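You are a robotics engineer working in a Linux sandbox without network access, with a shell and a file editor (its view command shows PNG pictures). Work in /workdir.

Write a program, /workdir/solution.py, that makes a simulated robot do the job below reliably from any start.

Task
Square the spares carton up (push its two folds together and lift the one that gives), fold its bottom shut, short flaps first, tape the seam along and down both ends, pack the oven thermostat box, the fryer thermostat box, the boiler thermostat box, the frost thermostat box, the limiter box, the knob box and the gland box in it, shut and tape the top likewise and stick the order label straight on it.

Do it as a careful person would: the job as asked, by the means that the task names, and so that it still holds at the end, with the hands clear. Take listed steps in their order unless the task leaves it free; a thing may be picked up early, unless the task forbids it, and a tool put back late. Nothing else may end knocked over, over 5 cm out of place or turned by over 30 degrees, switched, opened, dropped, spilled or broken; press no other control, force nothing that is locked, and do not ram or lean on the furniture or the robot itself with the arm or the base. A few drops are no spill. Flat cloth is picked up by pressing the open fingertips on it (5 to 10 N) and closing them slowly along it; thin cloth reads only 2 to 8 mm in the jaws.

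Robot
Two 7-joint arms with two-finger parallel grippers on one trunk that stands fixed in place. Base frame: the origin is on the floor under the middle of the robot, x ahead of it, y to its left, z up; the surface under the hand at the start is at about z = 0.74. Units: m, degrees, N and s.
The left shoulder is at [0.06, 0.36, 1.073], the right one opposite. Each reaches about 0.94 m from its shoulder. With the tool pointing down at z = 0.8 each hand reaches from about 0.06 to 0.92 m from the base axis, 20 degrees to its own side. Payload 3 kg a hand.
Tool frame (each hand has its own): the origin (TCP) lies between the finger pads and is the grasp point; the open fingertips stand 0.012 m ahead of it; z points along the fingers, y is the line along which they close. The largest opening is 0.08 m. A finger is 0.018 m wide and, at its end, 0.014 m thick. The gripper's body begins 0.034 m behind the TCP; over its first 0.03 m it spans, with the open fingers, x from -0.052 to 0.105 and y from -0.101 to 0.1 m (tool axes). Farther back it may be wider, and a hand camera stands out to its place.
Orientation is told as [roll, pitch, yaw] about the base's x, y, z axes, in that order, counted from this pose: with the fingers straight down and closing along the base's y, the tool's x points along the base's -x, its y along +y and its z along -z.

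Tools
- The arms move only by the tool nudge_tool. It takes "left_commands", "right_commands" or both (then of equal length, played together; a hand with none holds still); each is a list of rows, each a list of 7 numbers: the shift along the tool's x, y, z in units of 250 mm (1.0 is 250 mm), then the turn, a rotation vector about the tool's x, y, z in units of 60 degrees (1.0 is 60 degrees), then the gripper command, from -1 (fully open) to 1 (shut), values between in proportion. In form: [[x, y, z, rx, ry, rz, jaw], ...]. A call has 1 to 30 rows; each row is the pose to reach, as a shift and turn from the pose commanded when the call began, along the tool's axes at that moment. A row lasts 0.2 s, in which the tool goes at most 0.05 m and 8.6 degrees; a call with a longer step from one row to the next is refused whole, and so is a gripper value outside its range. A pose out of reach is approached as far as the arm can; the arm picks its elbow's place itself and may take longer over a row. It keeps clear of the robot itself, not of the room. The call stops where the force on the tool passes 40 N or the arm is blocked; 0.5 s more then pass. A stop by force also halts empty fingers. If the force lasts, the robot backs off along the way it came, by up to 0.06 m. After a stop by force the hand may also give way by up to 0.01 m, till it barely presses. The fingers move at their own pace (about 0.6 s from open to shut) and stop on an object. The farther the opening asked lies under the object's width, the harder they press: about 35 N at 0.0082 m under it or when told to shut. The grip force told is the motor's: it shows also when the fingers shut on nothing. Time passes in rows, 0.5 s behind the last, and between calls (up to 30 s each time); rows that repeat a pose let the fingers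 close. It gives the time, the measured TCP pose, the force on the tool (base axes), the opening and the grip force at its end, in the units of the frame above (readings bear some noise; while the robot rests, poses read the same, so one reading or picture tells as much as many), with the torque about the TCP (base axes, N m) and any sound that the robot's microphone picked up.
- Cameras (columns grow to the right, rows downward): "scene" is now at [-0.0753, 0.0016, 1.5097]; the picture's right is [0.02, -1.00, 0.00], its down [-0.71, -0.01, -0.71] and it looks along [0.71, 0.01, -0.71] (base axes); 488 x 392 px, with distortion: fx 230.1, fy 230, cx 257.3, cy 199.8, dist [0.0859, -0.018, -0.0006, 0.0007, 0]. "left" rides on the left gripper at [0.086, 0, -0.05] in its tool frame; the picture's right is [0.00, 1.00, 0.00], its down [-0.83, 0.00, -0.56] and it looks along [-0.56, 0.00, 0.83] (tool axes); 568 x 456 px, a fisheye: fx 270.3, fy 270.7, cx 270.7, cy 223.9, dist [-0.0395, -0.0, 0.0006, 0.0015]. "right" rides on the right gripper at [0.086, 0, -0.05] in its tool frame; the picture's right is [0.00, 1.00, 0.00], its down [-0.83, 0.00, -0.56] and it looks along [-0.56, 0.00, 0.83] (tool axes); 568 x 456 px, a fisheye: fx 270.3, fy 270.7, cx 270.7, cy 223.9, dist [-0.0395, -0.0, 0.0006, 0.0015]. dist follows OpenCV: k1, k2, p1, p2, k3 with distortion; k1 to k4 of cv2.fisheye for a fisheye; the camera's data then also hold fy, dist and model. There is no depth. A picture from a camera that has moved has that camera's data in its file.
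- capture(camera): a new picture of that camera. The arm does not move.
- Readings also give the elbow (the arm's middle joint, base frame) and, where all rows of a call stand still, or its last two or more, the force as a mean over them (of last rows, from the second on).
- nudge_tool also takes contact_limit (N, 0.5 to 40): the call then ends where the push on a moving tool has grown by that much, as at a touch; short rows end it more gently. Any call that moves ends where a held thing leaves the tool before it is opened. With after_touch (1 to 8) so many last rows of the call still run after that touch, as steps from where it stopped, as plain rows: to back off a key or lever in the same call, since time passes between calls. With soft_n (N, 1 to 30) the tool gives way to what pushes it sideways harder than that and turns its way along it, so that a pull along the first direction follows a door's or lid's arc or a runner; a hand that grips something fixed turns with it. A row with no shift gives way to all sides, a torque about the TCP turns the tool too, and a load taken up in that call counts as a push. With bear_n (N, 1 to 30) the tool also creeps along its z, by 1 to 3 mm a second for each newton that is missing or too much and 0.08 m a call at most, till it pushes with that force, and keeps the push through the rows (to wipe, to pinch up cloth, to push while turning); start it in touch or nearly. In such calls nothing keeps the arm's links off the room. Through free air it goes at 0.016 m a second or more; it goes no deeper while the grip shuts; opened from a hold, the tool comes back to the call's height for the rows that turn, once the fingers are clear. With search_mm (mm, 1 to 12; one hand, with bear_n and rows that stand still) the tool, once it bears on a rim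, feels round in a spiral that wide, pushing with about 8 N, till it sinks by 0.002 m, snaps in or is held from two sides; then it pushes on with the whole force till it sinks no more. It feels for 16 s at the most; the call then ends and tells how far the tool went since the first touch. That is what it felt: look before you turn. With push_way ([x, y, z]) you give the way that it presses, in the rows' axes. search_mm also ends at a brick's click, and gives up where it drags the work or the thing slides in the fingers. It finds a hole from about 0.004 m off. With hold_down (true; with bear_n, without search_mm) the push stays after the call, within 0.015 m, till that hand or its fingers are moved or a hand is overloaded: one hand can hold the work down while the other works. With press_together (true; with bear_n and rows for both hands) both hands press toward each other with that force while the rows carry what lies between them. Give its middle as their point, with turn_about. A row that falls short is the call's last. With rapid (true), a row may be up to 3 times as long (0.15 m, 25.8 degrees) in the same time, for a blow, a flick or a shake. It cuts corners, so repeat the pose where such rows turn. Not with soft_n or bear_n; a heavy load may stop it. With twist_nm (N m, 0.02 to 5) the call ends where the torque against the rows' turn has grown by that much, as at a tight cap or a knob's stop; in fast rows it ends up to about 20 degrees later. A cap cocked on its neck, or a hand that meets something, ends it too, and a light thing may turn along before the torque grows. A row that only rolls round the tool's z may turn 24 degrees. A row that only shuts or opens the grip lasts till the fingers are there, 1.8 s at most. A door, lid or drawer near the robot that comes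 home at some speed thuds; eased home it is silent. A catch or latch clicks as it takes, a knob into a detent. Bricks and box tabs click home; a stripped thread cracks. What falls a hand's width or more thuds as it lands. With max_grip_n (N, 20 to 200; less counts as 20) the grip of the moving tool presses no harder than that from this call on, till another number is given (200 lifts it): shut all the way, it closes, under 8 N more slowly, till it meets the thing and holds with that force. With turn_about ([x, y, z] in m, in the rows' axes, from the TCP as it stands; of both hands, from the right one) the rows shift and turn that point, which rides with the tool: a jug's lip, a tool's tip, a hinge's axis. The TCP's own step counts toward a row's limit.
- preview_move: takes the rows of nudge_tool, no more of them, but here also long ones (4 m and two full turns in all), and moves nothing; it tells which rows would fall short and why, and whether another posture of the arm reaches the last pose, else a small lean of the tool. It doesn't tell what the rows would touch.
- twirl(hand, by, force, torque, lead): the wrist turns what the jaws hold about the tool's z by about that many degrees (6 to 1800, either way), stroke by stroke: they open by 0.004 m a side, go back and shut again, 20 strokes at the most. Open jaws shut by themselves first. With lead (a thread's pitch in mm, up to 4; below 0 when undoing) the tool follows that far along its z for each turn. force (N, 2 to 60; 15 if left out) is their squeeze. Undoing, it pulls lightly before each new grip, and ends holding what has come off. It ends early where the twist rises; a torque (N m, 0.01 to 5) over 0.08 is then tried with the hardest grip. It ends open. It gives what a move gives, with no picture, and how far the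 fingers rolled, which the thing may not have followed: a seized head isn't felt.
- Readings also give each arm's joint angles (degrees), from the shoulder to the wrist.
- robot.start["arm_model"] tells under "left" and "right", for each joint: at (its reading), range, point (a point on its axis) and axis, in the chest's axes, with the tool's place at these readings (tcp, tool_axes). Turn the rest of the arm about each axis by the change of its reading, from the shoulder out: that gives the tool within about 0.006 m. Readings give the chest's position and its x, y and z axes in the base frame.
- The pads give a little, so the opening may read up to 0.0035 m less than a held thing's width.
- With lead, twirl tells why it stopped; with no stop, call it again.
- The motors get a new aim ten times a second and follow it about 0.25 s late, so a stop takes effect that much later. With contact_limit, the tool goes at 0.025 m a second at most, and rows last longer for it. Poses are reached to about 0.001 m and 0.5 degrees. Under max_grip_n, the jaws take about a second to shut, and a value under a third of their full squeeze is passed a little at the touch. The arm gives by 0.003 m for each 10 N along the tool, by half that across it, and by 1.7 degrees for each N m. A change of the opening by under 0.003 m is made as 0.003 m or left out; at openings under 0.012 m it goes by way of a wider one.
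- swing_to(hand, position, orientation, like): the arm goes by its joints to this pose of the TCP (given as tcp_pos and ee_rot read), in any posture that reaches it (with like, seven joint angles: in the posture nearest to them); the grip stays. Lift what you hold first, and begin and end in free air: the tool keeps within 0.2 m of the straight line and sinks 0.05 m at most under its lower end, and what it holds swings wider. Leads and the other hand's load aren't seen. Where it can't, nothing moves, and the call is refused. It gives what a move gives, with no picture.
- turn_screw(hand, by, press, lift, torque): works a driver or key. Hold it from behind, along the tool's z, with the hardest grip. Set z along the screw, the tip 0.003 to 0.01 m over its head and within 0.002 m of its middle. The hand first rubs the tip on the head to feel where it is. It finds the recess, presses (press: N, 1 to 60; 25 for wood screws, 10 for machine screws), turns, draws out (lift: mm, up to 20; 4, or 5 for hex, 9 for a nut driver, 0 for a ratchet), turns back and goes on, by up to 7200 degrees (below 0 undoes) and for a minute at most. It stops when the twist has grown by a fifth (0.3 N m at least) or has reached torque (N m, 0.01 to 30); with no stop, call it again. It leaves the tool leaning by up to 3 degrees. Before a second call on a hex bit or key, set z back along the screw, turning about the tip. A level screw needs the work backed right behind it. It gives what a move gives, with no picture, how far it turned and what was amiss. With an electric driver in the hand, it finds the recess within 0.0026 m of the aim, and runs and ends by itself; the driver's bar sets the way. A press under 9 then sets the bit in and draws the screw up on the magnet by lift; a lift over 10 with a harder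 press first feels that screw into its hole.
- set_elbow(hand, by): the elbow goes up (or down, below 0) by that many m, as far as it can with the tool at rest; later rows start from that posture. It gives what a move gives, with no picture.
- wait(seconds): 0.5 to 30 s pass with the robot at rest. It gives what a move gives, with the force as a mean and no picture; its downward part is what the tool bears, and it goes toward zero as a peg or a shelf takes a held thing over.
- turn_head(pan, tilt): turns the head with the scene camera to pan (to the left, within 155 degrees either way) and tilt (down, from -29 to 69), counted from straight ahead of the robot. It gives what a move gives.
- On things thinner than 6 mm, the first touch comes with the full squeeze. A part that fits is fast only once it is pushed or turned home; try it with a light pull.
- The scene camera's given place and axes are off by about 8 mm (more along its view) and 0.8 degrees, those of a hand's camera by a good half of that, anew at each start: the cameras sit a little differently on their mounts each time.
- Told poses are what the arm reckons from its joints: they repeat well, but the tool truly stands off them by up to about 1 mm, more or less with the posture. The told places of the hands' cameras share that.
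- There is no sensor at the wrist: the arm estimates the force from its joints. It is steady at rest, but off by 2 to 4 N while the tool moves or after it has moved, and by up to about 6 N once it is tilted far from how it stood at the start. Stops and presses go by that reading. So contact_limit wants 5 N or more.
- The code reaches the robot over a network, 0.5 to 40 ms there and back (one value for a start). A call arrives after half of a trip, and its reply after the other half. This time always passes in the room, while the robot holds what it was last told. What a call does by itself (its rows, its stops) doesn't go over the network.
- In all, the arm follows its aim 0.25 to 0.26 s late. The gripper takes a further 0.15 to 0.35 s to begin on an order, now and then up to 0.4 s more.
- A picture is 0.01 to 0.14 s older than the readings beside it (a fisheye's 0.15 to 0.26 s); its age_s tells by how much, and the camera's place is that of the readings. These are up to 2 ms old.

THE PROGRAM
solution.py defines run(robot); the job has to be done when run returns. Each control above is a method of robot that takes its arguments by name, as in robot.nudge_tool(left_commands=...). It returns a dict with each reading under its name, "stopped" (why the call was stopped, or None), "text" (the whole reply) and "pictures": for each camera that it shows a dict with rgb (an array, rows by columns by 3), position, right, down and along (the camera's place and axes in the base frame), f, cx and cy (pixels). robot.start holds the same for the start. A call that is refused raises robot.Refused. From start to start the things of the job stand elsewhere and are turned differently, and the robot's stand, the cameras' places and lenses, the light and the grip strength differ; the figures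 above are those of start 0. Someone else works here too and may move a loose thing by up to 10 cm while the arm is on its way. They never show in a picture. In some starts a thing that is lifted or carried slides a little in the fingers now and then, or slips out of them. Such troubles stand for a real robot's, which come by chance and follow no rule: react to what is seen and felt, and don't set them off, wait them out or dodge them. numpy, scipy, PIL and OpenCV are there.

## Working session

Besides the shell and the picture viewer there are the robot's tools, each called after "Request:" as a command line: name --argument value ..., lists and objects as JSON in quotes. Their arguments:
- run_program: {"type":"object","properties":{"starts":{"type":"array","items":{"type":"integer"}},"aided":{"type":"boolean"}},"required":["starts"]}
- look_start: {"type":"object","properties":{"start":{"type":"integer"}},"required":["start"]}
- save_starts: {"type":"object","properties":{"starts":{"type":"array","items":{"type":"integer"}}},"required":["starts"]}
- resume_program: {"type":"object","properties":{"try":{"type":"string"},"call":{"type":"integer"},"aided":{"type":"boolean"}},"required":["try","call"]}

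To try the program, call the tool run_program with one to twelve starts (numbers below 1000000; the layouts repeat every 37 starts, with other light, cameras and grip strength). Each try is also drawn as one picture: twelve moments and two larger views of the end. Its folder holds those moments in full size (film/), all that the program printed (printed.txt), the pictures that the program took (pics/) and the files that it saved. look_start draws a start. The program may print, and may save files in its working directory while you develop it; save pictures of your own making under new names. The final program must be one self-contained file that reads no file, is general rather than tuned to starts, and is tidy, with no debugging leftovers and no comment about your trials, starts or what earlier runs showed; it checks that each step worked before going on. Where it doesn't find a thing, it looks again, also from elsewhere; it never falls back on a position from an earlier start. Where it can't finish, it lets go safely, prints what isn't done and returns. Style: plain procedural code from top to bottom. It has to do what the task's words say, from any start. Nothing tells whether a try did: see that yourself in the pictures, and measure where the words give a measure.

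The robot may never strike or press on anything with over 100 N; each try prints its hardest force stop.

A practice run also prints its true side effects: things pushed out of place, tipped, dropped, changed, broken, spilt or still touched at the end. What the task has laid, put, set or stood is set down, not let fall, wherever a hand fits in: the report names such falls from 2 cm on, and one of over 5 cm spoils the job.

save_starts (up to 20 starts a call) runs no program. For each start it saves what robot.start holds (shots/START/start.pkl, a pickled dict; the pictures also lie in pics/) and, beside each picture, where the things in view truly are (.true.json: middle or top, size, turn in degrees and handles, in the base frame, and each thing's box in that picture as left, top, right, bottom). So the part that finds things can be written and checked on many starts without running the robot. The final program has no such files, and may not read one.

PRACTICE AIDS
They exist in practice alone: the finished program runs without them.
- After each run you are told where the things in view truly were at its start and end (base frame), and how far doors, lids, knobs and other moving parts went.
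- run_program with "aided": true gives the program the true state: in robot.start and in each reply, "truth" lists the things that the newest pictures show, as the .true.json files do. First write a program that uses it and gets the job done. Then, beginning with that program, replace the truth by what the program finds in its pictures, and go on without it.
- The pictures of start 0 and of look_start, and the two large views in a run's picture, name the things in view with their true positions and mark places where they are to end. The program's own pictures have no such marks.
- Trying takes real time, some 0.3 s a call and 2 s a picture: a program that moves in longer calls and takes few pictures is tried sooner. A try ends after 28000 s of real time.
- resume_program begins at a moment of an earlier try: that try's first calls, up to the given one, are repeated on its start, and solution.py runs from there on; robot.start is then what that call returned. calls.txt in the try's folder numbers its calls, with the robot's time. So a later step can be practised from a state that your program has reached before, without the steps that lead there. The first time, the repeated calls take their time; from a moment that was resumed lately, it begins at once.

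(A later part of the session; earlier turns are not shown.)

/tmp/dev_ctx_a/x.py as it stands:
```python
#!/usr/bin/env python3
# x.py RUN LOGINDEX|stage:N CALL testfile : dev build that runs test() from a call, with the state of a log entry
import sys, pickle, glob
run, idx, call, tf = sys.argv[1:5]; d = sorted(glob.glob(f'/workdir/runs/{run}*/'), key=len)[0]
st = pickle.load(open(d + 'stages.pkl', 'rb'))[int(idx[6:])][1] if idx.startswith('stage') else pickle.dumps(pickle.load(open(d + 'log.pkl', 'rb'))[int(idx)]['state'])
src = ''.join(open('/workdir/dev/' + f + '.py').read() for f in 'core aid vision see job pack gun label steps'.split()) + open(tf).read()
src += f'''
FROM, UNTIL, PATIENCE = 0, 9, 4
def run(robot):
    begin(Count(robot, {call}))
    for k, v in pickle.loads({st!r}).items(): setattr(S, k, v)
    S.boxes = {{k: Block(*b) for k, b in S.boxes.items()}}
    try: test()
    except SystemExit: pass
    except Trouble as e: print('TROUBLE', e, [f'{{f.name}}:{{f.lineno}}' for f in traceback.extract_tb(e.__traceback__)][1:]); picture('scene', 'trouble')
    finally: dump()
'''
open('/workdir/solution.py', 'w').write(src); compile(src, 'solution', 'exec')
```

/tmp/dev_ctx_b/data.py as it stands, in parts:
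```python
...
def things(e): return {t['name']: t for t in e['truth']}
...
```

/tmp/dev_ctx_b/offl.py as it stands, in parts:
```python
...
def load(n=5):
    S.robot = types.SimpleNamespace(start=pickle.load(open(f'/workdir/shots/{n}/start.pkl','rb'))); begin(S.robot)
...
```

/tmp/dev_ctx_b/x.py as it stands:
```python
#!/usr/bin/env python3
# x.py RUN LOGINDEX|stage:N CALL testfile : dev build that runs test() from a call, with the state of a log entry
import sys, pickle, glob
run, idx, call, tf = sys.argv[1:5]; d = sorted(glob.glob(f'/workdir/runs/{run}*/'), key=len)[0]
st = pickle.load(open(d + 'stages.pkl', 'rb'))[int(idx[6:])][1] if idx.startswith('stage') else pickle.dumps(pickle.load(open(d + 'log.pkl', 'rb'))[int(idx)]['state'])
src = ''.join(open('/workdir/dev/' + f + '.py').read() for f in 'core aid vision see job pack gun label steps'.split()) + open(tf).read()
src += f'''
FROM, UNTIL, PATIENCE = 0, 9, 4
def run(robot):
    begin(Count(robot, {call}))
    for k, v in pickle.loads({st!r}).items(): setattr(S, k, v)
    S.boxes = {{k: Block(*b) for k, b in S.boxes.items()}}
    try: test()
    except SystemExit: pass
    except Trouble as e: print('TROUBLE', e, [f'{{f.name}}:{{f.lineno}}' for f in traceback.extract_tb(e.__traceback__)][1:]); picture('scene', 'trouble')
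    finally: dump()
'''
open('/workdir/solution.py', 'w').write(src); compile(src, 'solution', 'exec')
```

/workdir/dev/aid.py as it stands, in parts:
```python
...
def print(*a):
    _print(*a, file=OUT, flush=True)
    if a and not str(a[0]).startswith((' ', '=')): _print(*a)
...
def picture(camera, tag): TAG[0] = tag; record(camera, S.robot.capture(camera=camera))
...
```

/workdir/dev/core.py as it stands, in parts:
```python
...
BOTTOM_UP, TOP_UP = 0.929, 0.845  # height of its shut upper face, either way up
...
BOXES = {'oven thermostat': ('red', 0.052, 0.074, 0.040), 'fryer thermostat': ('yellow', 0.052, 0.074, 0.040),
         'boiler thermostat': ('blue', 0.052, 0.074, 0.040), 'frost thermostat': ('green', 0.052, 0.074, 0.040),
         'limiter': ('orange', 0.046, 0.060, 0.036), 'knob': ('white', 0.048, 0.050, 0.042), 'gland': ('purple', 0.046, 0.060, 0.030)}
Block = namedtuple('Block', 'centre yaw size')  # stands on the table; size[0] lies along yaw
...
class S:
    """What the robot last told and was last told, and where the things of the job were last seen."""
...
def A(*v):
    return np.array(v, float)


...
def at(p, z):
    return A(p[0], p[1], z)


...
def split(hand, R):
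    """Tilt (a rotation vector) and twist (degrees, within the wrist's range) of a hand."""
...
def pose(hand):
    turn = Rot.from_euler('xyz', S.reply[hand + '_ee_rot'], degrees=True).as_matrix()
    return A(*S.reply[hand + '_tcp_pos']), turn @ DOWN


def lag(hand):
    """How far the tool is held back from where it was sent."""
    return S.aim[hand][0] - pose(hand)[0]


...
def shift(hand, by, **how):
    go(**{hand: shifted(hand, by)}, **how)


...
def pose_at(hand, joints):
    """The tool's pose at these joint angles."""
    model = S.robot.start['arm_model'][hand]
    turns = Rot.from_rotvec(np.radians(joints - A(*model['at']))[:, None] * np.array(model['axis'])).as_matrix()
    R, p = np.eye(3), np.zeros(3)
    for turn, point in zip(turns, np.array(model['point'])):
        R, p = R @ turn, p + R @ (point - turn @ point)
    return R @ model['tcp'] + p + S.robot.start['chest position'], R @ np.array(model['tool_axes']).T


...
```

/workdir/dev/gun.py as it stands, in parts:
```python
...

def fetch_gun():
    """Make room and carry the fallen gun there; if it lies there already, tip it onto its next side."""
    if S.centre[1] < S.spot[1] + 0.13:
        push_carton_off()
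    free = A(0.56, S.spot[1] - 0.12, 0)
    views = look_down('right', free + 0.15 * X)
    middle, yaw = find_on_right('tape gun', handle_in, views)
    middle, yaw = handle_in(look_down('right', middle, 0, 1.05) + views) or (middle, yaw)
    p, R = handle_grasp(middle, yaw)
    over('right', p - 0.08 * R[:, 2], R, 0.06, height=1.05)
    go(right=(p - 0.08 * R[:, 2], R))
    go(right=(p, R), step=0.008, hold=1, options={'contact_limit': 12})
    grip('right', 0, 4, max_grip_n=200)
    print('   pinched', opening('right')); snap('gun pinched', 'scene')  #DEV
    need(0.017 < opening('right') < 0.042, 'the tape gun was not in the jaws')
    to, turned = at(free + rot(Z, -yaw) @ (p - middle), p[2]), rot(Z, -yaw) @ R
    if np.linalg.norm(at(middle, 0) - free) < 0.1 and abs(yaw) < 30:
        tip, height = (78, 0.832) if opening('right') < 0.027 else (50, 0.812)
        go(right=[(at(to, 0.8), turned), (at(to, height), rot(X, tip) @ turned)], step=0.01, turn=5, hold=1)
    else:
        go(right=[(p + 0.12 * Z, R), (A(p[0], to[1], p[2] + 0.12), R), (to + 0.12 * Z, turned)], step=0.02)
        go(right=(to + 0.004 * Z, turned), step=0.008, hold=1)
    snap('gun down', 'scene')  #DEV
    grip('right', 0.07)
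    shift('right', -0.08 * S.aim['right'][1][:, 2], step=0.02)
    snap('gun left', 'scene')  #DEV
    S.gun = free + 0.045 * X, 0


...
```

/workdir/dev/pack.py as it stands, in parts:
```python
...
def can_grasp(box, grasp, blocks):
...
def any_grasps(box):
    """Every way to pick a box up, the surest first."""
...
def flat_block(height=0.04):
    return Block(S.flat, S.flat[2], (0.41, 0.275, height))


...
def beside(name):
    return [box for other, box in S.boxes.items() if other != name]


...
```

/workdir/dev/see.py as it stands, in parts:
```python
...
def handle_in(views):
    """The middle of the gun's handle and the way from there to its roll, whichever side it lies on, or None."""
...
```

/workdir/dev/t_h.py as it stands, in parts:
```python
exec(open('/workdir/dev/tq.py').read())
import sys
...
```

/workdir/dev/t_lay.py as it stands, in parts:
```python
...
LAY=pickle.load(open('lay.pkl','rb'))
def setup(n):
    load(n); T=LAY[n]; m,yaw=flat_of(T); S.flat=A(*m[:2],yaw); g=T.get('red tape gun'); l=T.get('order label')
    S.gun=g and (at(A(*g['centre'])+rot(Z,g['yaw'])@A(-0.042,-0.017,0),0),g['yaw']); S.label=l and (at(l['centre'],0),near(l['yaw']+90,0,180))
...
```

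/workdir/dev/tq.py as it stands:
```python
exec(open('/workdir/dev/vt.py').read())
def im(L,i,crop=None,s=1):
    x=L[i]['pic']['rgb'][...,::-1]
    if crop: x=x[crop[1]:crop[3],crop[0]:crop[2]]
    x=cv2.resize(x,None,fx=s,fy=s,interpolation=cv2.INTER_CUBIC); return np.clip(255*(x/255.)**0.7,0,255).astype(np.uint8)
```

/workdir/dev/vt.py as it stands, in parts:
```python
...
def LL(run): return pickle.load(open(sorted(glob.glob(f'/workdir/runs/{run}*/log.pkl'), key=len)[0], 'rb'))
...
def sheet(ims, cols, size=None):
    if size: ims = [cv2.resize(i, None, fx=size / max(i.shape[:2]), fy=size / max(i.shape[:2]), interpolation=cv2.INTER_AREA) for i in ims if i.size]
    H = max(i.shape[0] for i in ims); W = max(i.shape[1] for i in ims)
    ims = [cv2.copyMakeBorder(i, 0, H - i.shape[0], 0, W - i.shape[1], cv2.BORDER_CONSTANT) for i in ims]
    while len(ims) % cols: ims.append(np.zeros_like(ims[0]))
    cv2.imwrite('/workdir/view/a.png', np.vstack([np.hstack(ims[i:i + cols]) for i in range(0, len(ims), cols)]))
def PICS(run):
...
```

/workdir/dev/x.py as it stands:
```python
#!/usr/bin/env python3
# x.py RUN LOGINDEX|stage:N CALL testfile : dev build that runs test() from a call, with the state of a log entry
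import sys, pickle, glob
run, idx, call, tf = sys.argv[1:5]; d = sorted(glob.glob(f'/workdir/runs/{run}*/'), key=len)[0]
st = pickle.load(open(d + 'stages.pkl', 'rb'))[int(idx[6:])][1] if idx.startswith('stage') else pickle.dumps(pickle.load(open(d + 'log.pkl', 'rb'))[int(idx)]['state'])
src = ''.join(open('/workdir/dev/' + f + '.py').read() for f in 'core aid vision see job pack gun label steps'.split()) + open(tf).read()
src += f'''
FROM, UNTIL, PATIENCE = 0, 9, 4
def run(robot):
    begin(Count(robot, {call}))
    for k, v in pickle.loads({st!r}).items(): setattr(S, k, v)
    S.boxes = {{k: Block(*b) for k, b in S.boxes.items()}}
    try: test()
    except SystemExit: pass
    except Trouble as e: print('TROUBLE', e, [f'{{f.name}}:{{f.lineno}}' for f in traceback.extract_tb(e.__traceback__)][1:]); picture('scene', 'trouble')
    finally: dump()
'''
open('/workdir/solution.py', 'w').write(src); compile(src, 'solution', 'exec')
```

View /workdir/runs/135_start420/film.png

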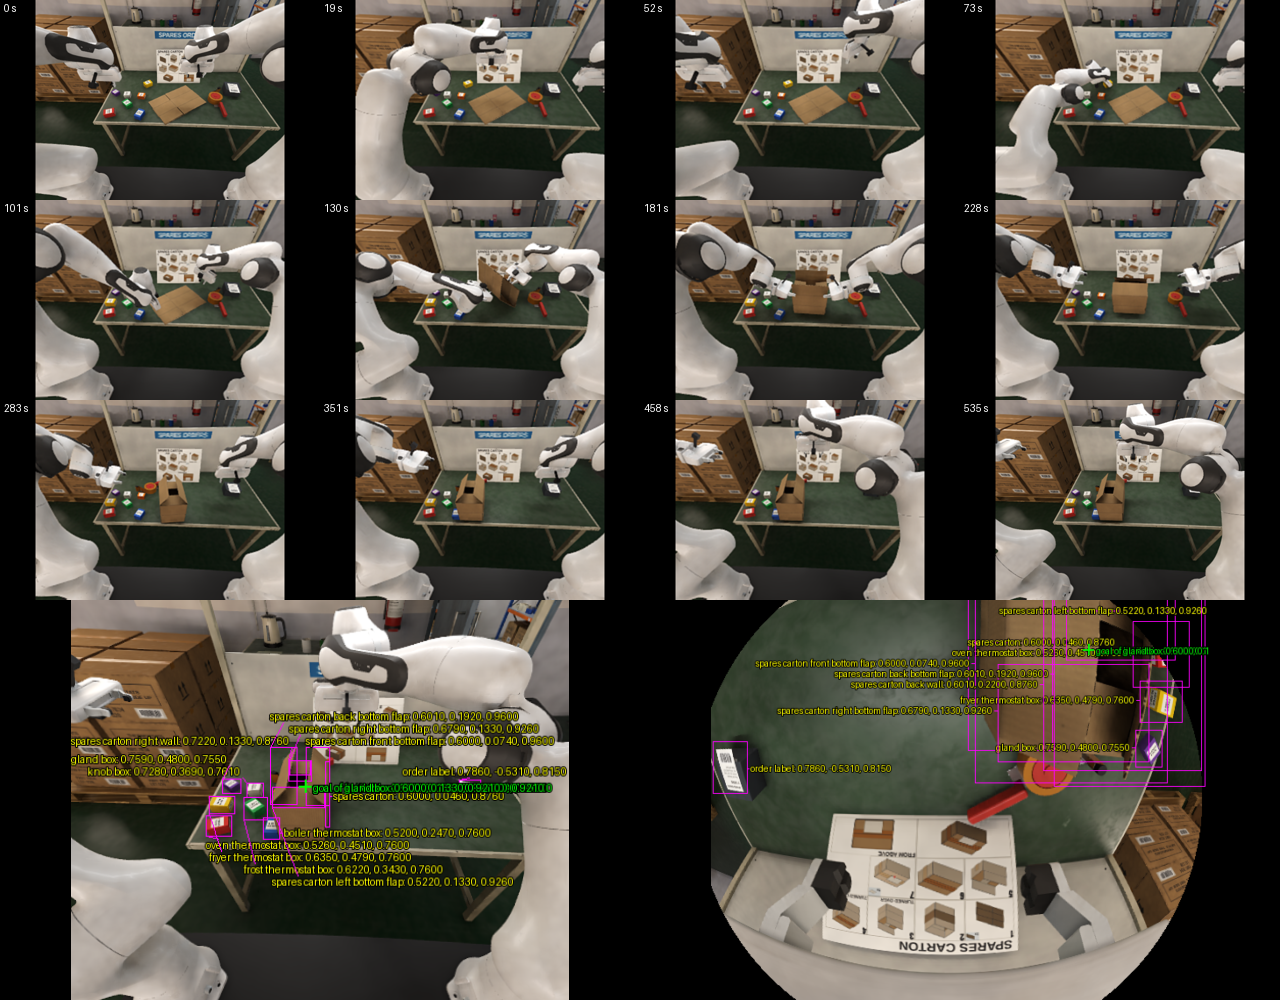

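```bash
cd /workdir/dev; cat t_lay.py | head -30; cat > /tmp/a.py <<'E'
exec(open('/workdir/dev/vt.py').read())
P=PICS('135_start419')
print([(n,v.camera[0]) for n,v in P])
E
python3 /tmp/a.py; cat offl.py data.py | head -60
```

```text
exec(open('/workdir/dev/vt.py').read())
import re
def layout(n):
    T=truth(n)
    for d in glob.glob('/workdir/runs/*_start*/log.pkl'):
        if ('red tape gun' in T and 'order label' in T): break
        if int(re.search(r'start(\d+)',d).group(1))%37==n:
            try: L=pickle.load(open(d,'rb'))
            except Exception: continue
            for e in L[:12]:
                for t in e['truth']: T.setdefault(t['name'],t)
    return T
import os
if not os.path.exists('lay.pkl'): pickle.dump({n:layout(n) for n in range(37)},open('lay.pkl','wb'))
LAY=pickle.load(open('lay.pkl','rb'))
def setup(n):
    load(n); T=LAY[n]; m,yaw=flat_of(T); S.flat=A(*m[:2],yaw); g=T.get('red tape gun'); l=T.get('order label')
    S.gun=g and (at(A(*g['centre'])+rot(Z,g['yaw'])@A(-0.042,-0.017,0),0),g['yaw']); S.label=l and (at(l['centre'],0),near(l['yaw']+90,0,180))
if __name__=='__main__':
  for n in range(37):
    setup(n); out=f'{n} flat {mm(S.flat[:2])} {S.flat[2]:.0f}'
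    if S.gun:
        hub=S.gun[0]+rot(Z,S.gun[1])@HUB; gap,aside,_=(hub - at(S.flat, 0)) @ rot(Z, S.flat[2]) - A(LONG + WIDE, -0.018, 0)
        out+=f' gun {mm(S.gun[0][:2])} {S.gun[1]:.0f} gap {gap*1000:.0f} aside {aside*1000:.0f}'
    if S.label:
        c,h=S.label; R,p=sideways(h+75,33),at(c,LABEL_Z+0.005)+rot(Z,h)@LABEL_GRIP
        w=lambda q:np.linalg.norm(q-0.22*R[:,2]-A(0.06,-0.36,1.073))
        out+=f' label {mm(c[:2])} {h:.0f} reach '+' '.join(f"{w(q):.3f}{'' if posture('right',q,R) is not None else '!'}" for q in (p-0.04*way(h+75),p,p+0.02*way(h)+0.105*Z))
    print(out.replace('.0 ',' ').replace('.0]',']'))
[(0, 'l'), (0, 'r'), (0, 's'), (2, 's'), (3, 's'), (7, 'l'), (10, 'l'), (15, 'l'), (20, 'l'), (27, 'r'), (30, 'r'), (34, 'r'), (39, 'r'), (48, 's'), (49, 's'), (52, 'l'), (57, 'l'), (61, 'l'), (66, 'l'), (72, 'r'), (75, 'r'), (80, 'r'), (85, 'r'), (89, 's'), (92, 'l'), (96, 'l'), (101, 'l'), (116, 'l'), (132, 'r'), (135, 'l'), (136, 'r'), (162, 'l'), (163, 'r'), (165, 'l'), (166, 'r'), (171, 'l'), (172, 'r'), (183, 'l'), (184, 'r'), (194, 'l'), (195, 'r'), (197, 'l'), (198, 'r'), (206, 'l'), (207, 'r'), (210, 'r'), (227, 'l'), (271, 'r'), (282, 'l'), (283, 'r'), (288, 'l'), (292, 'l'), (294, 'l'), (295, 'r'), (312, 'l'), (313, 'r'), (321, 'l'), (322, 'r'), (330, 'l'), (331, 'r'), (333, 'l'), (334, 'r'), (337, 'l'), (340, 'l'), (344, 'l'), (349, 'r'), (350, 's'), (360, 'l'), (365, 'r'), (366, 's'), (384, 'l'), (385, 'r'), (388, 'l'), (391, 'l'), (398, 'l'), (399, 'r'), (402, 'l'), (405, 'l')]
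import pickle, types
exec(open('/workdir/dev/core.py').read())
def load(n=5):
    S.robot = types.SimpleNamespace(start=pickle.load(open(f'/workdir/shots/{n}/start.pkl','rb'))); begin(S.robot)
load()
np.set_printoptions(precision=3, suppress=True, linewidth=160)
import json, glob
def truth(n):
    T = {}
    for f in sorted(glob.glob(f'/workdir/shots/{n}/pics/*.true.json')):
        t = json.load(open(f)); t = t.get('things', t) if isinstance(t, dict) else t
        T.update({x['name']: x for x in t})
    return T
def flat_of(T):
    c = T['spares carton inside']; u = way(c['yaw'])
    return at(A(*c['top']) + 0.045 * np.cross(Z, u) + 0.085 * u, 0), c['yaw']
import glob, pickle, json, os
def logs(*pats):
    for pat in pats:
        for f in sorted(glob.glob(f'/workdir/runs/{pat}/log.pkl')):
            yield f.split('/')[-2], pickle.load(open(f, 'rb'))
def things(e): return {t['name']: t for t in e['truth']}
def shot(n):
    s = pickle.load(open(f'/workdir/shots/{n}/start.pkl', 'rb')); return s['pictures'], truth(n)
```

View /workdir/runs/135_start419/film.png

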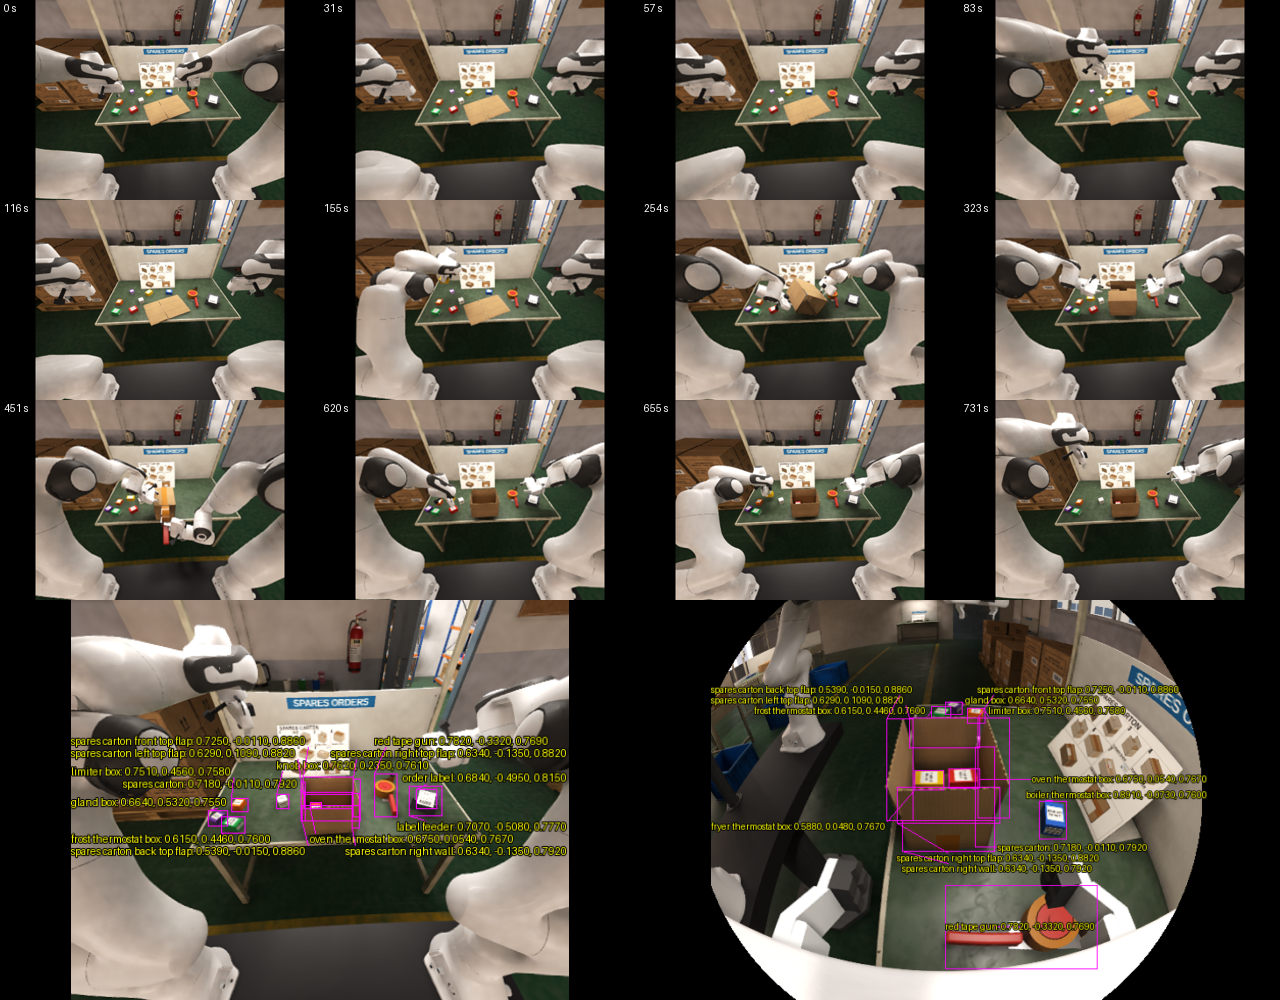

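```bash
cd /workdir/dev; cat > /tmp/a.py <<'E'
__name__='x'
exec(open('/workdir/dev/t_lay.py').read())
n=419%37; setup(n); T=LAY[n]
for k,t in T.items():
    if k.endswith(' box') or 'gun' in k or 'leaf' in k or 'sheet' in k: print(k,t.get('centre'),t.get('yaw'),t.get('size'))
print(S.flat)
S.boxes={k:Block(at(T[k+' box']['centre'],0),T[k+' box']['yaw'],BOXES[k][1:]) for k in BOXES}
b=S.boxes['boiler thermostat']
S.spot=A(0.635,-0.01,0)
for dx in (-0.004,-0.002,0,0.002,0.004):
  bb=b._replace(centre=b.centre+dx*X)
  t0=time.time()
  gs=[g for g in any_grasps(bb) if can_grasp(bb,g,beside('boiler thermostat')+[flat_block(0.016)])]
  print(dx,len(gs),gs[:4],time.time()-t0)
E
python3 /tmp/a.py; grep -l "boiler" ../runs/*_start{12,49,86,308}/log.txt | while read f; do echo $f; grep "move\|boiler" $f | head -5; done
```

```text
oven thermostat box [0.634, 0.293, 0.76] 34.0 [0.052, 0.074, 0.04]
fryer thermostat box [0.892, 0.162, 0.76] 52.0 [0.052, 0.074, 0.04]
boiler thermostat box [0.891, -0.073, 0.76] -14.0 [0.052, 0.074, 0.04]
frost thermostat box [0.615, 0.446, 0.76] -20.0 [0.052, 0.074, 0.04]
limiter box [0.751, 0.456, 0.758] 78.0 [0.046, 0.06, 0.036]
knob box [0.762, 0.235, 0.761] -66.0 [0.048, 0.05, 0.042]
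gland box [0.93, 0.363, 0.755] -66.0 [0.046, 0.06, 0.03]
red tape gun [0.783, -0.333, 0.769] -6.0 [0.307, 0.125, 0.058]
[  0.652  -0.025 -69.   ]
-0.004 21 [Grasp(hand='right', turn=180, lean=-45, skew=0, spare=0.018, offset=0), Grasp(hand='right', turn=180, lean=-45, skew=0, spare=0.008, offset=0), Grasp(hand='right', turn=180, lean=-45, skew=0, spare=0.004, offset=0), Grasp(hand='right', turn=90, lean=28, skew=-24, spare=0.018, offset=0.02)] 6.5095908641815186
-0.002 9 [Grasp(hand='right', turn=180, lean=-45, skew=0, spare=0.018, offset=0), Grasp(hand='right', turn=180, lean=-45, skew=0, spare=0.008, offset=0), Grasp(hand='right', turn=180, lean=-45, skew=0, spare=0.004, offset=0), Grasp(hand='right', turn=180, lean=-45, skew=0, spare=0.018, offset=-0.011)] 5.923962116241455
0 10 [Grasp(hand='right', turn=180, lean=-45, skew=0, spare=0.018, offset=0), Grasp(hand='right', turn=180, lean=-45, skew=0, spare=0.008, offset=0), Grasp(hand='right', turn=180, lean=-45, skew=0, spare=0.004, offset=0), Grasp(hand='right', turn=180, lean=-56, skew=0, spare=0.004, offset=0)] 5.548192501068115
0.002 8 [Grasp(hand='right', turn=180, lean=-56, skew=0, spare=0.008, offset=0), Grasp(hand='right', turn=180, lean=-56, skew=0, spare=0.004, offset=0), Grasp(hand='right', turn=180, lean=-45, skew=0, spare=0.018, offset=-0.011), Grasp(hand='right', turn=180, lean=-45, skew=0, spare=0.008, offset=-0.011)] 5.028221845626831
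0.004 9 [Grasp(hand='right', turn=180, lean=-56, skew=0, spare=0.018, offset=0), Grasp(hand='right', turn=180, lean=-56, skew=0, spare=0.008, offset=0), Grasp(hand='right', turn=180, lean=-56, skew=0, spare=0.004, offset=0), Grasp(hand='right', turn=180, lean=-45, skew=0, spare=0.018, offset=-0.011)] 4.797545671463013
../runs/098_start12/log.txt
   move boiler thermostat (('right', 180, -45, 0, 0.018, 0), '[565 230 0]', -270)
   gripped boiler thermostat 0.0725 77.7
   move fryer thermostat (('left', 90, -28, 0, 0.018, 0), '[805 350 0]', -180)
   move gland (('left', 90, -28, 0, 0.018, 0), '[685 530 0]', -180)
   move boiler thermostat (('left', -90, 0, 0, 0.018, 0), '[565 530 0]', 0)
../runs/115_start308/log.txt
   move boiler thermostat (('right', 180, -45, 0, 0.018, 0), '[565 230 0]', -270)
   BOX boiler thermostat 0.94 [903 -62] err [-31 -26] -0 False 0 12
   move fryer thermostat (('left', 90, -28, 0, 0.018, 0), '[805 350 0]', -180)
   move gland (('left', 90, -45, 0, 0.018, 0), '[685 530 0]', -180)
   move boiler thermostat Nonegrep: ../runs/*_start49/log.txt: No such file or directory
grep: ../runs/*_start86/log.txt: No such file or directory
```

```bash
cd /workdir/dev; cat > /tmp/a.py <<'E'
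exec(open('/workdir/dev/vt.py').read())
import re
for d in sorted(glob.glob('/workdir/runs/*_start*/log.txt')):
    if int(d.split('/')[-2][:3])<96: continue
    s=open(d).read()
    if not re.search(r'(tape_seam|take_gun|put_gun_back): stopped in row \d+ \(right hand\): the held thing',s): continue
    try: L=pickle.load(open(d[:-3]+'pkl','rb'))
    except Exception: continue
    out=[];last=None
    for i,e in enumerate(L):
        if e['tag']=='trouble':
            for f in L[i:i+12]:
                t=things(f).get('red tape gun')
                if t: out.append((e['call'],t['centre'],t['yaw'],t['tilt'])); break
    print(d.split('/')[-2],[m[:12] for m in re.findall(r'(\w+): stopped in row \d+ \(right hand\): the held',s)],out[:2],'FAIL' if 'cannot get' in s else '')
E
python3 /tmp/a.py
```

```text
107_start9 ['take_gun', 'tape_seam'] [(424, [0.7, -0.227, 0.769], -2.0, 0), (524, [0.543, -0.135, 1.055], -7.0, 89)] 
108_start9 ['take_gun'] [(423, [0.701, -0.24, 0.769], 4.0, 0), (434, [0.701, -0.24, 0.769], 4.0, 0)] 
109_start45 ['take_gun'] [(130, [0.677, -0.314, 0.769], 2.0, 0)] 
110_start66 ['tape_seam'] [(376, [0.759, -0.374, 0.769], -5.0, 0), (440, [0.832, -0.39, 0.769], 15.0, 0)] 
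112_start71 ['take_gun'] [(77, [0.654, -0.375, 0.769], 0.0, 0), (478, [0.657, -0.374, 0.769], 2.0, 0)] 
112_start97 ['take_gun'] [(513, [0.659, -0.367, 0.769], -3.0, 0)] 
115_start303 ['tape_seam'] [] 
115_start306 ['tape_seam'] [(415, [0.806, -0.367, 0.769], 56.0, 0)] 
115_start309 ['take_gun'] [(435, [0.673, -0.422, 0.769], 11.0, 0)] 
118_start303 ['take_gun', 'take_gun'] [(282, [0.728, -0.372, 0.769], 40.0, 0), (334, [0.666, -0.398, 0.769], 8.0, 0)] 
122_start320 ['tape_seam'] [(436, [0.965, -0.128, 0.789], 144.0, 90), (474, [0.965, -0.128, 0.789], 144.0, 90)] FAIL
122_start322 ['tape_seam'] [] FAIL
124_start330 ['take_gun', 'tape_seam'] [(163, [0.648, -0.379, 0.769], 15.0, 0), (186, [0.723, -0.287, 0.769], -78.0, 0)] 
124_start331 ['take_gun', 'put_gun_back'] [(198, [0.727, -0.371, 0.769], -11.0, 0), (251, [0.798, -0.42, 0.769], 30.0, 0)] 
134_start311 ['tape_seam'] [(487, [0.62, -0.24, 0.769], -35.0, 0)] 
134_start339 ['put_gun_back'] [(206, [0.608, -0.323, 0.769], -44.0, 0)] 
```

```bash
cd /workdir/dev; cat > /tmp/a.py <<'E'
exec(open('/workdir/dev/vt.py').read())
P=[(n,v) for n,v in PICS('135_start420') if n in (174,177,186,187,193,196,203,206)]
ims=[]
S.centre,S.yaw,S.top=A(0.6,0.133,0),0,BOTTOM_UP
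for n,v in P:
    x=np.clip(255*(v.lens['rgb'][...,::-1]/255.)**0.7,0,255).astype(np.uint8).copy()
    cv2.putText(x,f'{n} {v.camera}',(5,25),0,0.8,(0,255,255),2); ims.append(x)
    print(n,v.camera,np.round(v.lens['position'],3),np.round(v.lens['along'],2), handle_in([v]) if n>190 else '')
sheet(ims,4,450)
E
python3 /tmp/a.py
```

```text
174 right [ 0.585 -0.405  1.021] [ 0.56  0.02 -0.83] 
177 right [ 0.515 -0.361  1.19 ] [ 0.56 -0.   -0.83] 
186 left [0.635 0.352 1.095] [-0.   -0.69 -0.72] 
187 right [ 0.636 -0.372  1.094] [-0.    0.69 -0.72] 
193 right [ 0.625 -0.13   1.19 ] [ 0.56 -0.   -0.83] (array([0.903, 0.082, 0.773]), np.float64(127.8745734619273))
196 right [ 0.628 -0.014  1.1  ] [ 0.56  0.   -0.83] (array([0.903, 0.081, 0.773]), np.float64(129.03687533574748))
203 right [ 0.586 -0.405  1.02 ] [ 0.56  0.02 -0.83] (array([0.902, 0.07 , 0.774]), np.float64(166.3170406733509))
206 right [ 0.515 -0.36   1.19 ] [ 0.56 -0.   -0.83] (array([0.901, 0.075, 0.776]), np.float64(141.85327386023147))
```

View /workdir/view/a.png

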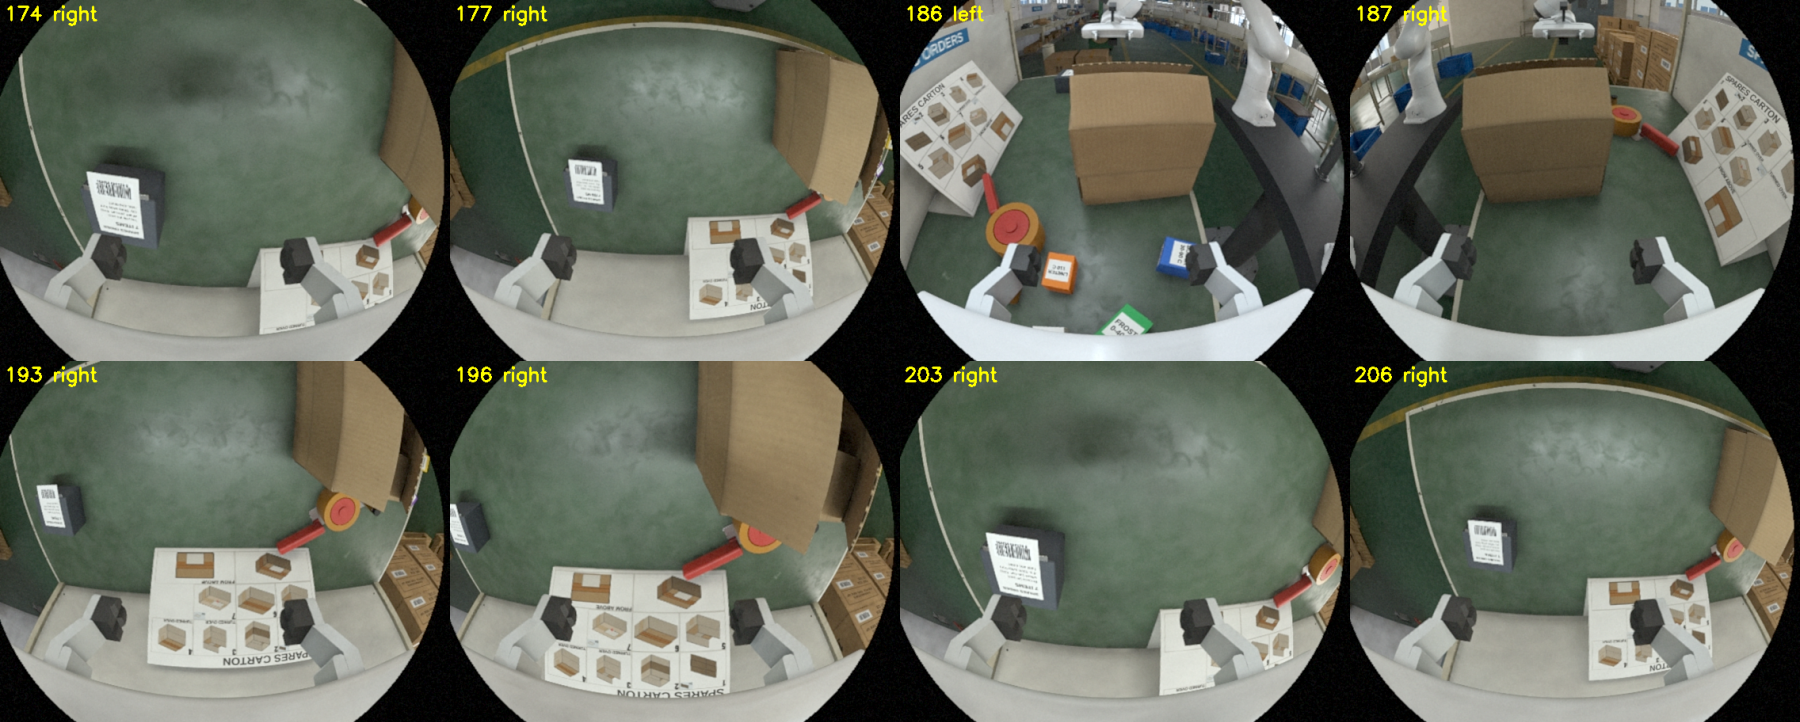

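```bash
cd /workdir/dev; cat > /tmp/a.py <<'E'
exec(open('/workdir/dev/tq.py').read())
ims=[]
for r in ('122_start322','122_start320','115_start303'):
    L=LL(r); k=[i for i,e in enumerate(L) if e['tag']=='trouble']; print(r,k,len(L))
    pick=[k[0]]+[i for i in range(k[0],len(L)) if L[i]['cam']=='left'][:1]+[i for i in range(k[0],len(L)) if L[i]['tag'] in('fetch_gun',)][:2]
    pick=(pick+[k[0]+1,k[0]+2,k[0]+3])[:4]
    for i in pick:
        x=im(L,i).copy(); cv2.putText(x,f'{r[-3:]} {i} {L[i]["call"]}',(5,25),0,0.8,(0,255,255),2); ims.append(x)
    for e in L[k[0]:]:
        t=things(e).get('red tape gun')
        if t: print(t); break
sheet(ims,4,450)
E
python3 /tmp/a.py; grep -n "TROUBLE\|cannot\|seen" ../runs/122_start322/log.txt | cut -c1-200 | head
```

```text
122_start322 [36, 46, 53, 60, 61] 62
122_start320 [92, 105, 116, 124, 125] 126
{'name': 'red tape gun', 'centre': [0.965, -0.128, 0.789], 'size': [0.307, 0.125, 0.058], 'yaw': 144.0, 'tilt': 90, 'foot_top_z': [0.676, 0.903], 'handles': [[1.041, -0.182, 0.772]]}
115_start303 [34, 39, 44, 49, 50] 51
52:   TROUBLE call 160 t 307 ['tape_seam:1764', 'tape:1535', 'go:165'] qL[ -3 26 -14 110 74 97 41] qR[-4 43 18 62 61 74 78]
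57:put_gun_back: the tape gun has fallen where the hand cannot get at it
58:   TROUBLE call 189 t 356 ['put_gun_back:1508', 'find_gun:1426'] qL[ -5 26 -13 110 74 96 41] qR[20 38 8 66 -5 76 27]
61:put_gun_back: the tape gun has fallen where the hand cannot get at it
62:   TROUBLE call 212 t 384 ['put_gun_back:1508', 'find_gun:1426'] qL[ -7 18 -14 107 72 102 50] qR[19 38 10 66 -6 76 28]
66:put_gun_back: the tape gun has fallen where the hand cannot get at it
67:   TROUBLE call 236 t 410 ['put_gun_back:1508', 'find_gun:1426'] qL[-10 20 -15 104 70 105 51] qR[18 38 11 66 -7 76 28]
68:tape_seam: the tape gun has fallen where the hand cannot get at it
69:   TROUBLE call 241 t 415 ['tape_seam:1760'] qL[-12 21 -16 101 70 108 51] qR[18 39 11 58 -7 84 28]
```

View /workdir/view/a.png

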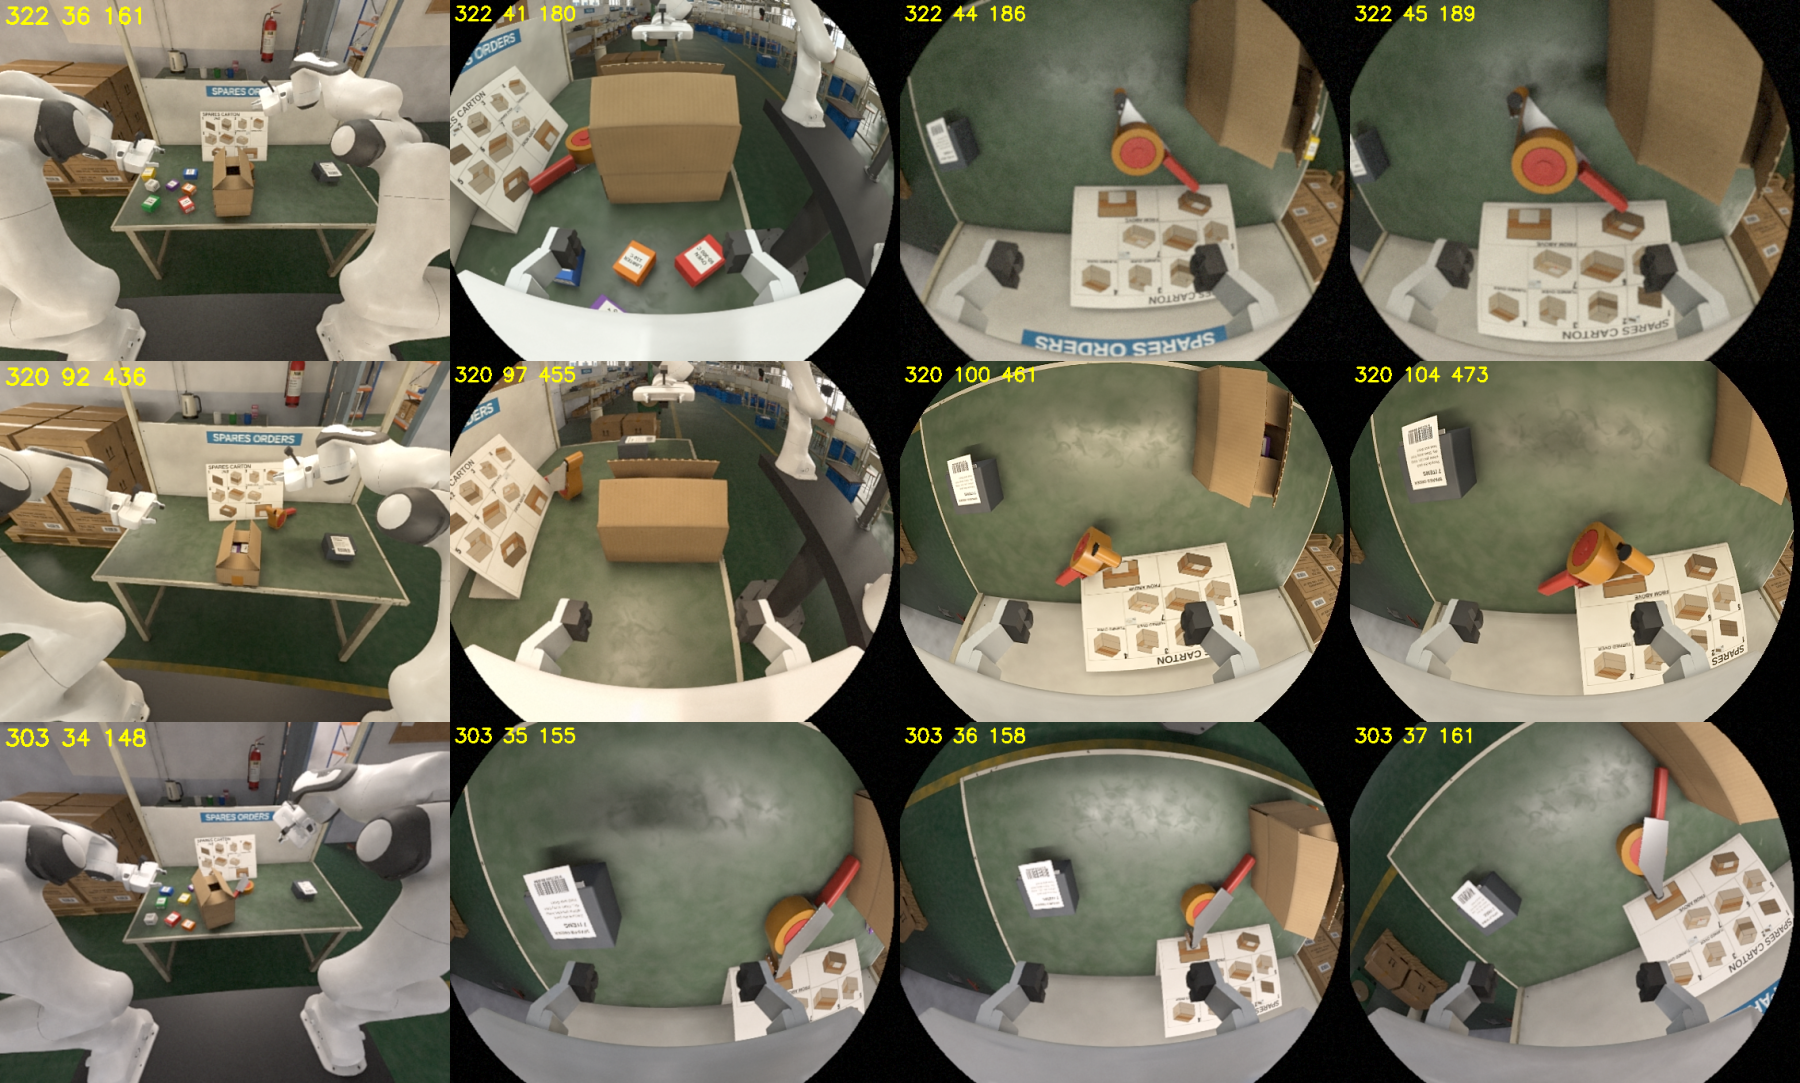

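```bash
cd /workdir/dev
cat > t2.py <<'E'
def test():
    print('left', mm(pose('left')[0]), 'right', mm(pose('right')[0]), qq())
    picture('scene', 'a'); picture('left', 'a'); picture('right', 'a')
    for k in range(12):
        shift('left', -0.002 * Z, hold=2)
        print(k, mm(pose('left')[0]), mm(lag('left')), np.round(S.reply['left_ft_force']), np.round(S.reply['left_ft_torque'], 1), 'R', mm(lag('right')), np.round(S.reply['right_ft_force']))
    picture('scene', 'a'); picture('left', 'a'); picture('right', 'a')
E
./x.py 134_start311 5 594 t2.py
```

```text
(no output)
```

Request:
resume_program --try "135_start416" --call 594 --aided true

```text
start 416: the program ran to its end; ended at 1167 s after 18 calls; force stops 0; side effects: sp label is still touched; sp carton back top is still touched; picture: runs/136_start416/film.png
truly, at the start (base frame, m): oven thermostat box middle [0.585, 0.365, 0.76], turned -88.0 degrees; spares carton inside top [0.64, 0.17, 0.828], turned -90.0 degrees; fryer thermostat box middle [0.874, 0.353, 0.76], turned 77.0 degrees; boiler thermostat box middle [0.817, 0.541, 0.76], turned -103.0 degrees; frost thermostat box middle [0.67, 0.356, 0.76], turned 0.0 degrees; limiter box middle [0.746, 0.362, 0.758], turned -169.0 degrees; knob box middle [0.66, 0.555, 0.761], turned -121.0 degrees; gland box middle [0.878, 0.272, 0.755], turned 179.0 degrees; order label middle [0.725, -0.385, 0.815], turned -90.0 degrees; spares carton back wall middle [0.685, 0.0, 0.752], turned to 178.0 degrees (shut 90.0, open 0.0); spares carton back bottom flap middle [0.591, 0.0, 0.752], turned to 0.0 degrees (shut 90.0, open 0.0); spares carton back top flap middle [0.779, 0.0, 0.752], turned to 0.0 degrees (shut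 90.0, open 0.0); spares carton front bottom flap middle [0.591, 0.17, 0.742], turned to 0.0 degrees (shut 90.0, open 0.0); spares carton left wall middle [0.685, 0.205, 0.749], turned to 2.0 degrees (shut 90.0, open 0.0); spares carton left bottom flap middle [0.595, 0.205, 0.749], turned to 0.0 degrees (shut 90.0, open 0.0); spares carton front top flap middle [0.779, 0.17, 0.742], turned to 0.0 degrees (shut 90.0, open 0.0)
truly, at the end (base frame, m): spares carton middle [0.635, 0.158, 0.792], turned 0.0 degrees; fryer thermostat box middle [0.568, 0.028, 0.767], turned -2.0 degrees; order label middle [0.64, 0.032, 0.863], turned -89.0 degrees; spares carton back top flap middle [0.635, 0.028, 0.843], turned to 90.2 degrees (shut 90.0, open 0.0); spares carton right top flap middle [0.714, 0.072, 0.839], turned to 89.9 degrees (shut 90.0, open 0.0); spares carton left top flap middle [0.556, 0.071, 0.839], turned to 89.9 degrees (shut 90.0, open 0.0); spares carton front top flap middle [0.635, 0.115, 0.843], turned to 90.2 degrees (shut 90.0, open 0.0); spares carton back wall middle [0.635, -0.015, 0.792], turned to 90.1 degrees (shut 90.0, open 0.0); spares carton right wall middle [0.757, 0.072, 0.792], turned to 89.9 degrees (shut 90.0, open 0.0); spares carton left wall middle [0.513, 0.071, 0.792], turned to 89.9 degrees (shut 90.0, open 0.0); spares carton back bottom flap middle [0.635, 0.028, 0.742], turned to 90.0 degrees (shut 90.0, open 0.0); spares carton left bottom flap middle [0.556, 0.072, 0.745], turned to 89.7 degrees (shut 90.0, open 0.0); red tape gun middle [0.703, -0.217, 0.769], turned 2.0 degrees; carton leaflet middle [1.049, 0.08, 0.873], turned -90.0 degrees; label feeder middle [0.751, -0.385, 0.777], turned -90.0 degrees
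truly, parts that move: spares carton back wall turns from 90 (shut) to 0 (open) degrees: 178 at the start, 90.1 to 178 on the way, 90.1 at the end; spares carton back bottom flap turns from 90 (shut) to 0 (open) degrees: 0 at the start, 0 to 90.1 on the way, 90 at the end; spares carton back top flap turns from 90 (shut) to 0 (open) degrees: 0 at the start, -8.7 to 90.3 on the way, 90.2 at the end; spares carton front bottom flap turns from 90 (shut) to 0 (open) degrees: 0 at the start, 0 to 90.1 on the way, 90 at the end; spares carton left wall turns from 90 (shut) to 0 (open) degrees: 2 at the start, 2 to 89.9 on the way, 89.9 at the end; spares carton left bottom flap turns from 90 (shut) to 0 (open) degrees: 0 at the start, 0 to 89.8 on the way, 89.7 at the end; spares carton front top flap turns from 90 (shut) to 0 (open) degrees: 0 at the start, -8.5 to 90.3 on the way, 90.2 at the end; spares carton left top flap turns from 90 (shut) to 0 (open) degrees: 0 at the start, 0 to 100.2 on the way, 89.9 at the end
left [665 38 880] right [590 8 870] qL[ 14 34 12 103 28 36 92] qR[ 1 39 22 120 120 66 -77]
0 [665 38 878] [-0 -0 0] [ 1.  1. -0.] [-0.3  0.1  0. ] R [0 0 0] [-0. -0. 12.]
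1 [665 38 876] [-0 -0 0] [-0. -2.  0.] [ 0. -0.  0.] R [0 0 0] [ 0. -1. 12.]
2 [665 38 874] [-0 -0 0] [-2. -1.  0.] [-0.1 -0.2  0.1] R [0 0 0] [-0. -1. 12.]
3 [665 38 872] [0 -0 0] [ 0. -0. -1.] [-0.2 -0.  -0.1] R [0 0 0] [ 0. -1. 12.]
4 [665 38 871] [0 -0 -0] [ 1.  1. -1.] [-0.2  0.  -0. ] R [0 0 0] [-0. -0. 12.]
5 [665 38 869] [0 -0 -0] [-1. -1.  2.] [ 0.  -0.1  0.1] R [0 0 0] [ 0. -0. 12.]
6 [665 38 868] [0 -0 -2] [-2. -1.  6.] [-0. -0.  0.] R [0 0 0] [ 0. -0. 12.]
7 [664 38 868] [0 -0 -4] [-2. -0.  8.] [-0.  0.  0.] R [-0 0 0] [ 1. -0. 12.]
8 [665 38 867] [0 0 -5] [-3.  0. 12.] [-0.1  0.1  0. ] R [-0 -0 0] [ 1.  0. 11.]
9 [665 38 867] [0 0 -7] [-4.  0. 14.] [-0.1  0.2 -0. ] R [-0 -0 0] [ 2.  0. 11.]
10 [665 38 867] [0 0 -8] [-5.  0. 18.] [-0.1  0.3 -0. ] R [-0 -0 0] [ 2.  0. 10.]
11 [665 38 866] [-0 0 -10] [-5.  1. 20.] [-0.1  0.4 -0.1] R [-0 -0 0] [ 2.  0. 10.]
```

```bash
cd /workdir/dev; cat > /tmp/a.py <<'E'
exec(open('/workdir/dev/tq.py').read())
L=LL('136_start416')
ims=[im(L,0,(200,170,340,280),4),im(L,1,None,1),im(L,2,None,1),im(L,3,(200,170,340,280),4),im(L,4,None,1),im(L,5,None,1)]
sheet(ims,3)
for e in L: print(things(e).get('order label'))
E
python3 /tmp/a.py
```

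```text
{'name': 'order label', 'centre': [0.64, 0.033, 0.859], 'size': [0.076, 0.114, 0.0], 'yaw': -90.0, 'tilt': 16, 'foot_top_z': [0.845, 0.874]}
{'name': 'order label', 'centre': [0.64, 0.033, 0.859], 'size': [0.076, 0.114, 0.0], 'yaw': -90.0, 'tilt': 16, 'foot_top_z': [0.845, 0.874]}
{'name': 'order label', 'centre': [0.64, 0.033, 0.859], 'size': [0.076, 0.114, 0.0], 'yaw': -90.0, 'tilt': 16, 'foot_top_z': [0.845, 0.874]}
{'name': 'order label', 'centre': [0.64, 0.032, 0.863], 'size': [0.076, 0.114, 0.0], 'yaw': -89.0, 'tilt': 35, 'foot_top_z': [0.845, 0.881]}
{'name': 'order label', 'centre': [0.64, 0.032, 0.863], 'size': [0.076, 0.114, 0.0], 'yaw': -89.0, 'tilt': 35, 'foot_top_z': [0.845, 0.881]}
{'name': 'order label', 'centre': [0.64, 0.032, 0.863], 'size': [0.076, 0.114, 0.0], 'yaw': -89.0, 'tilt': 35, 'foot_top_z': [0.845, 0.881]}
```

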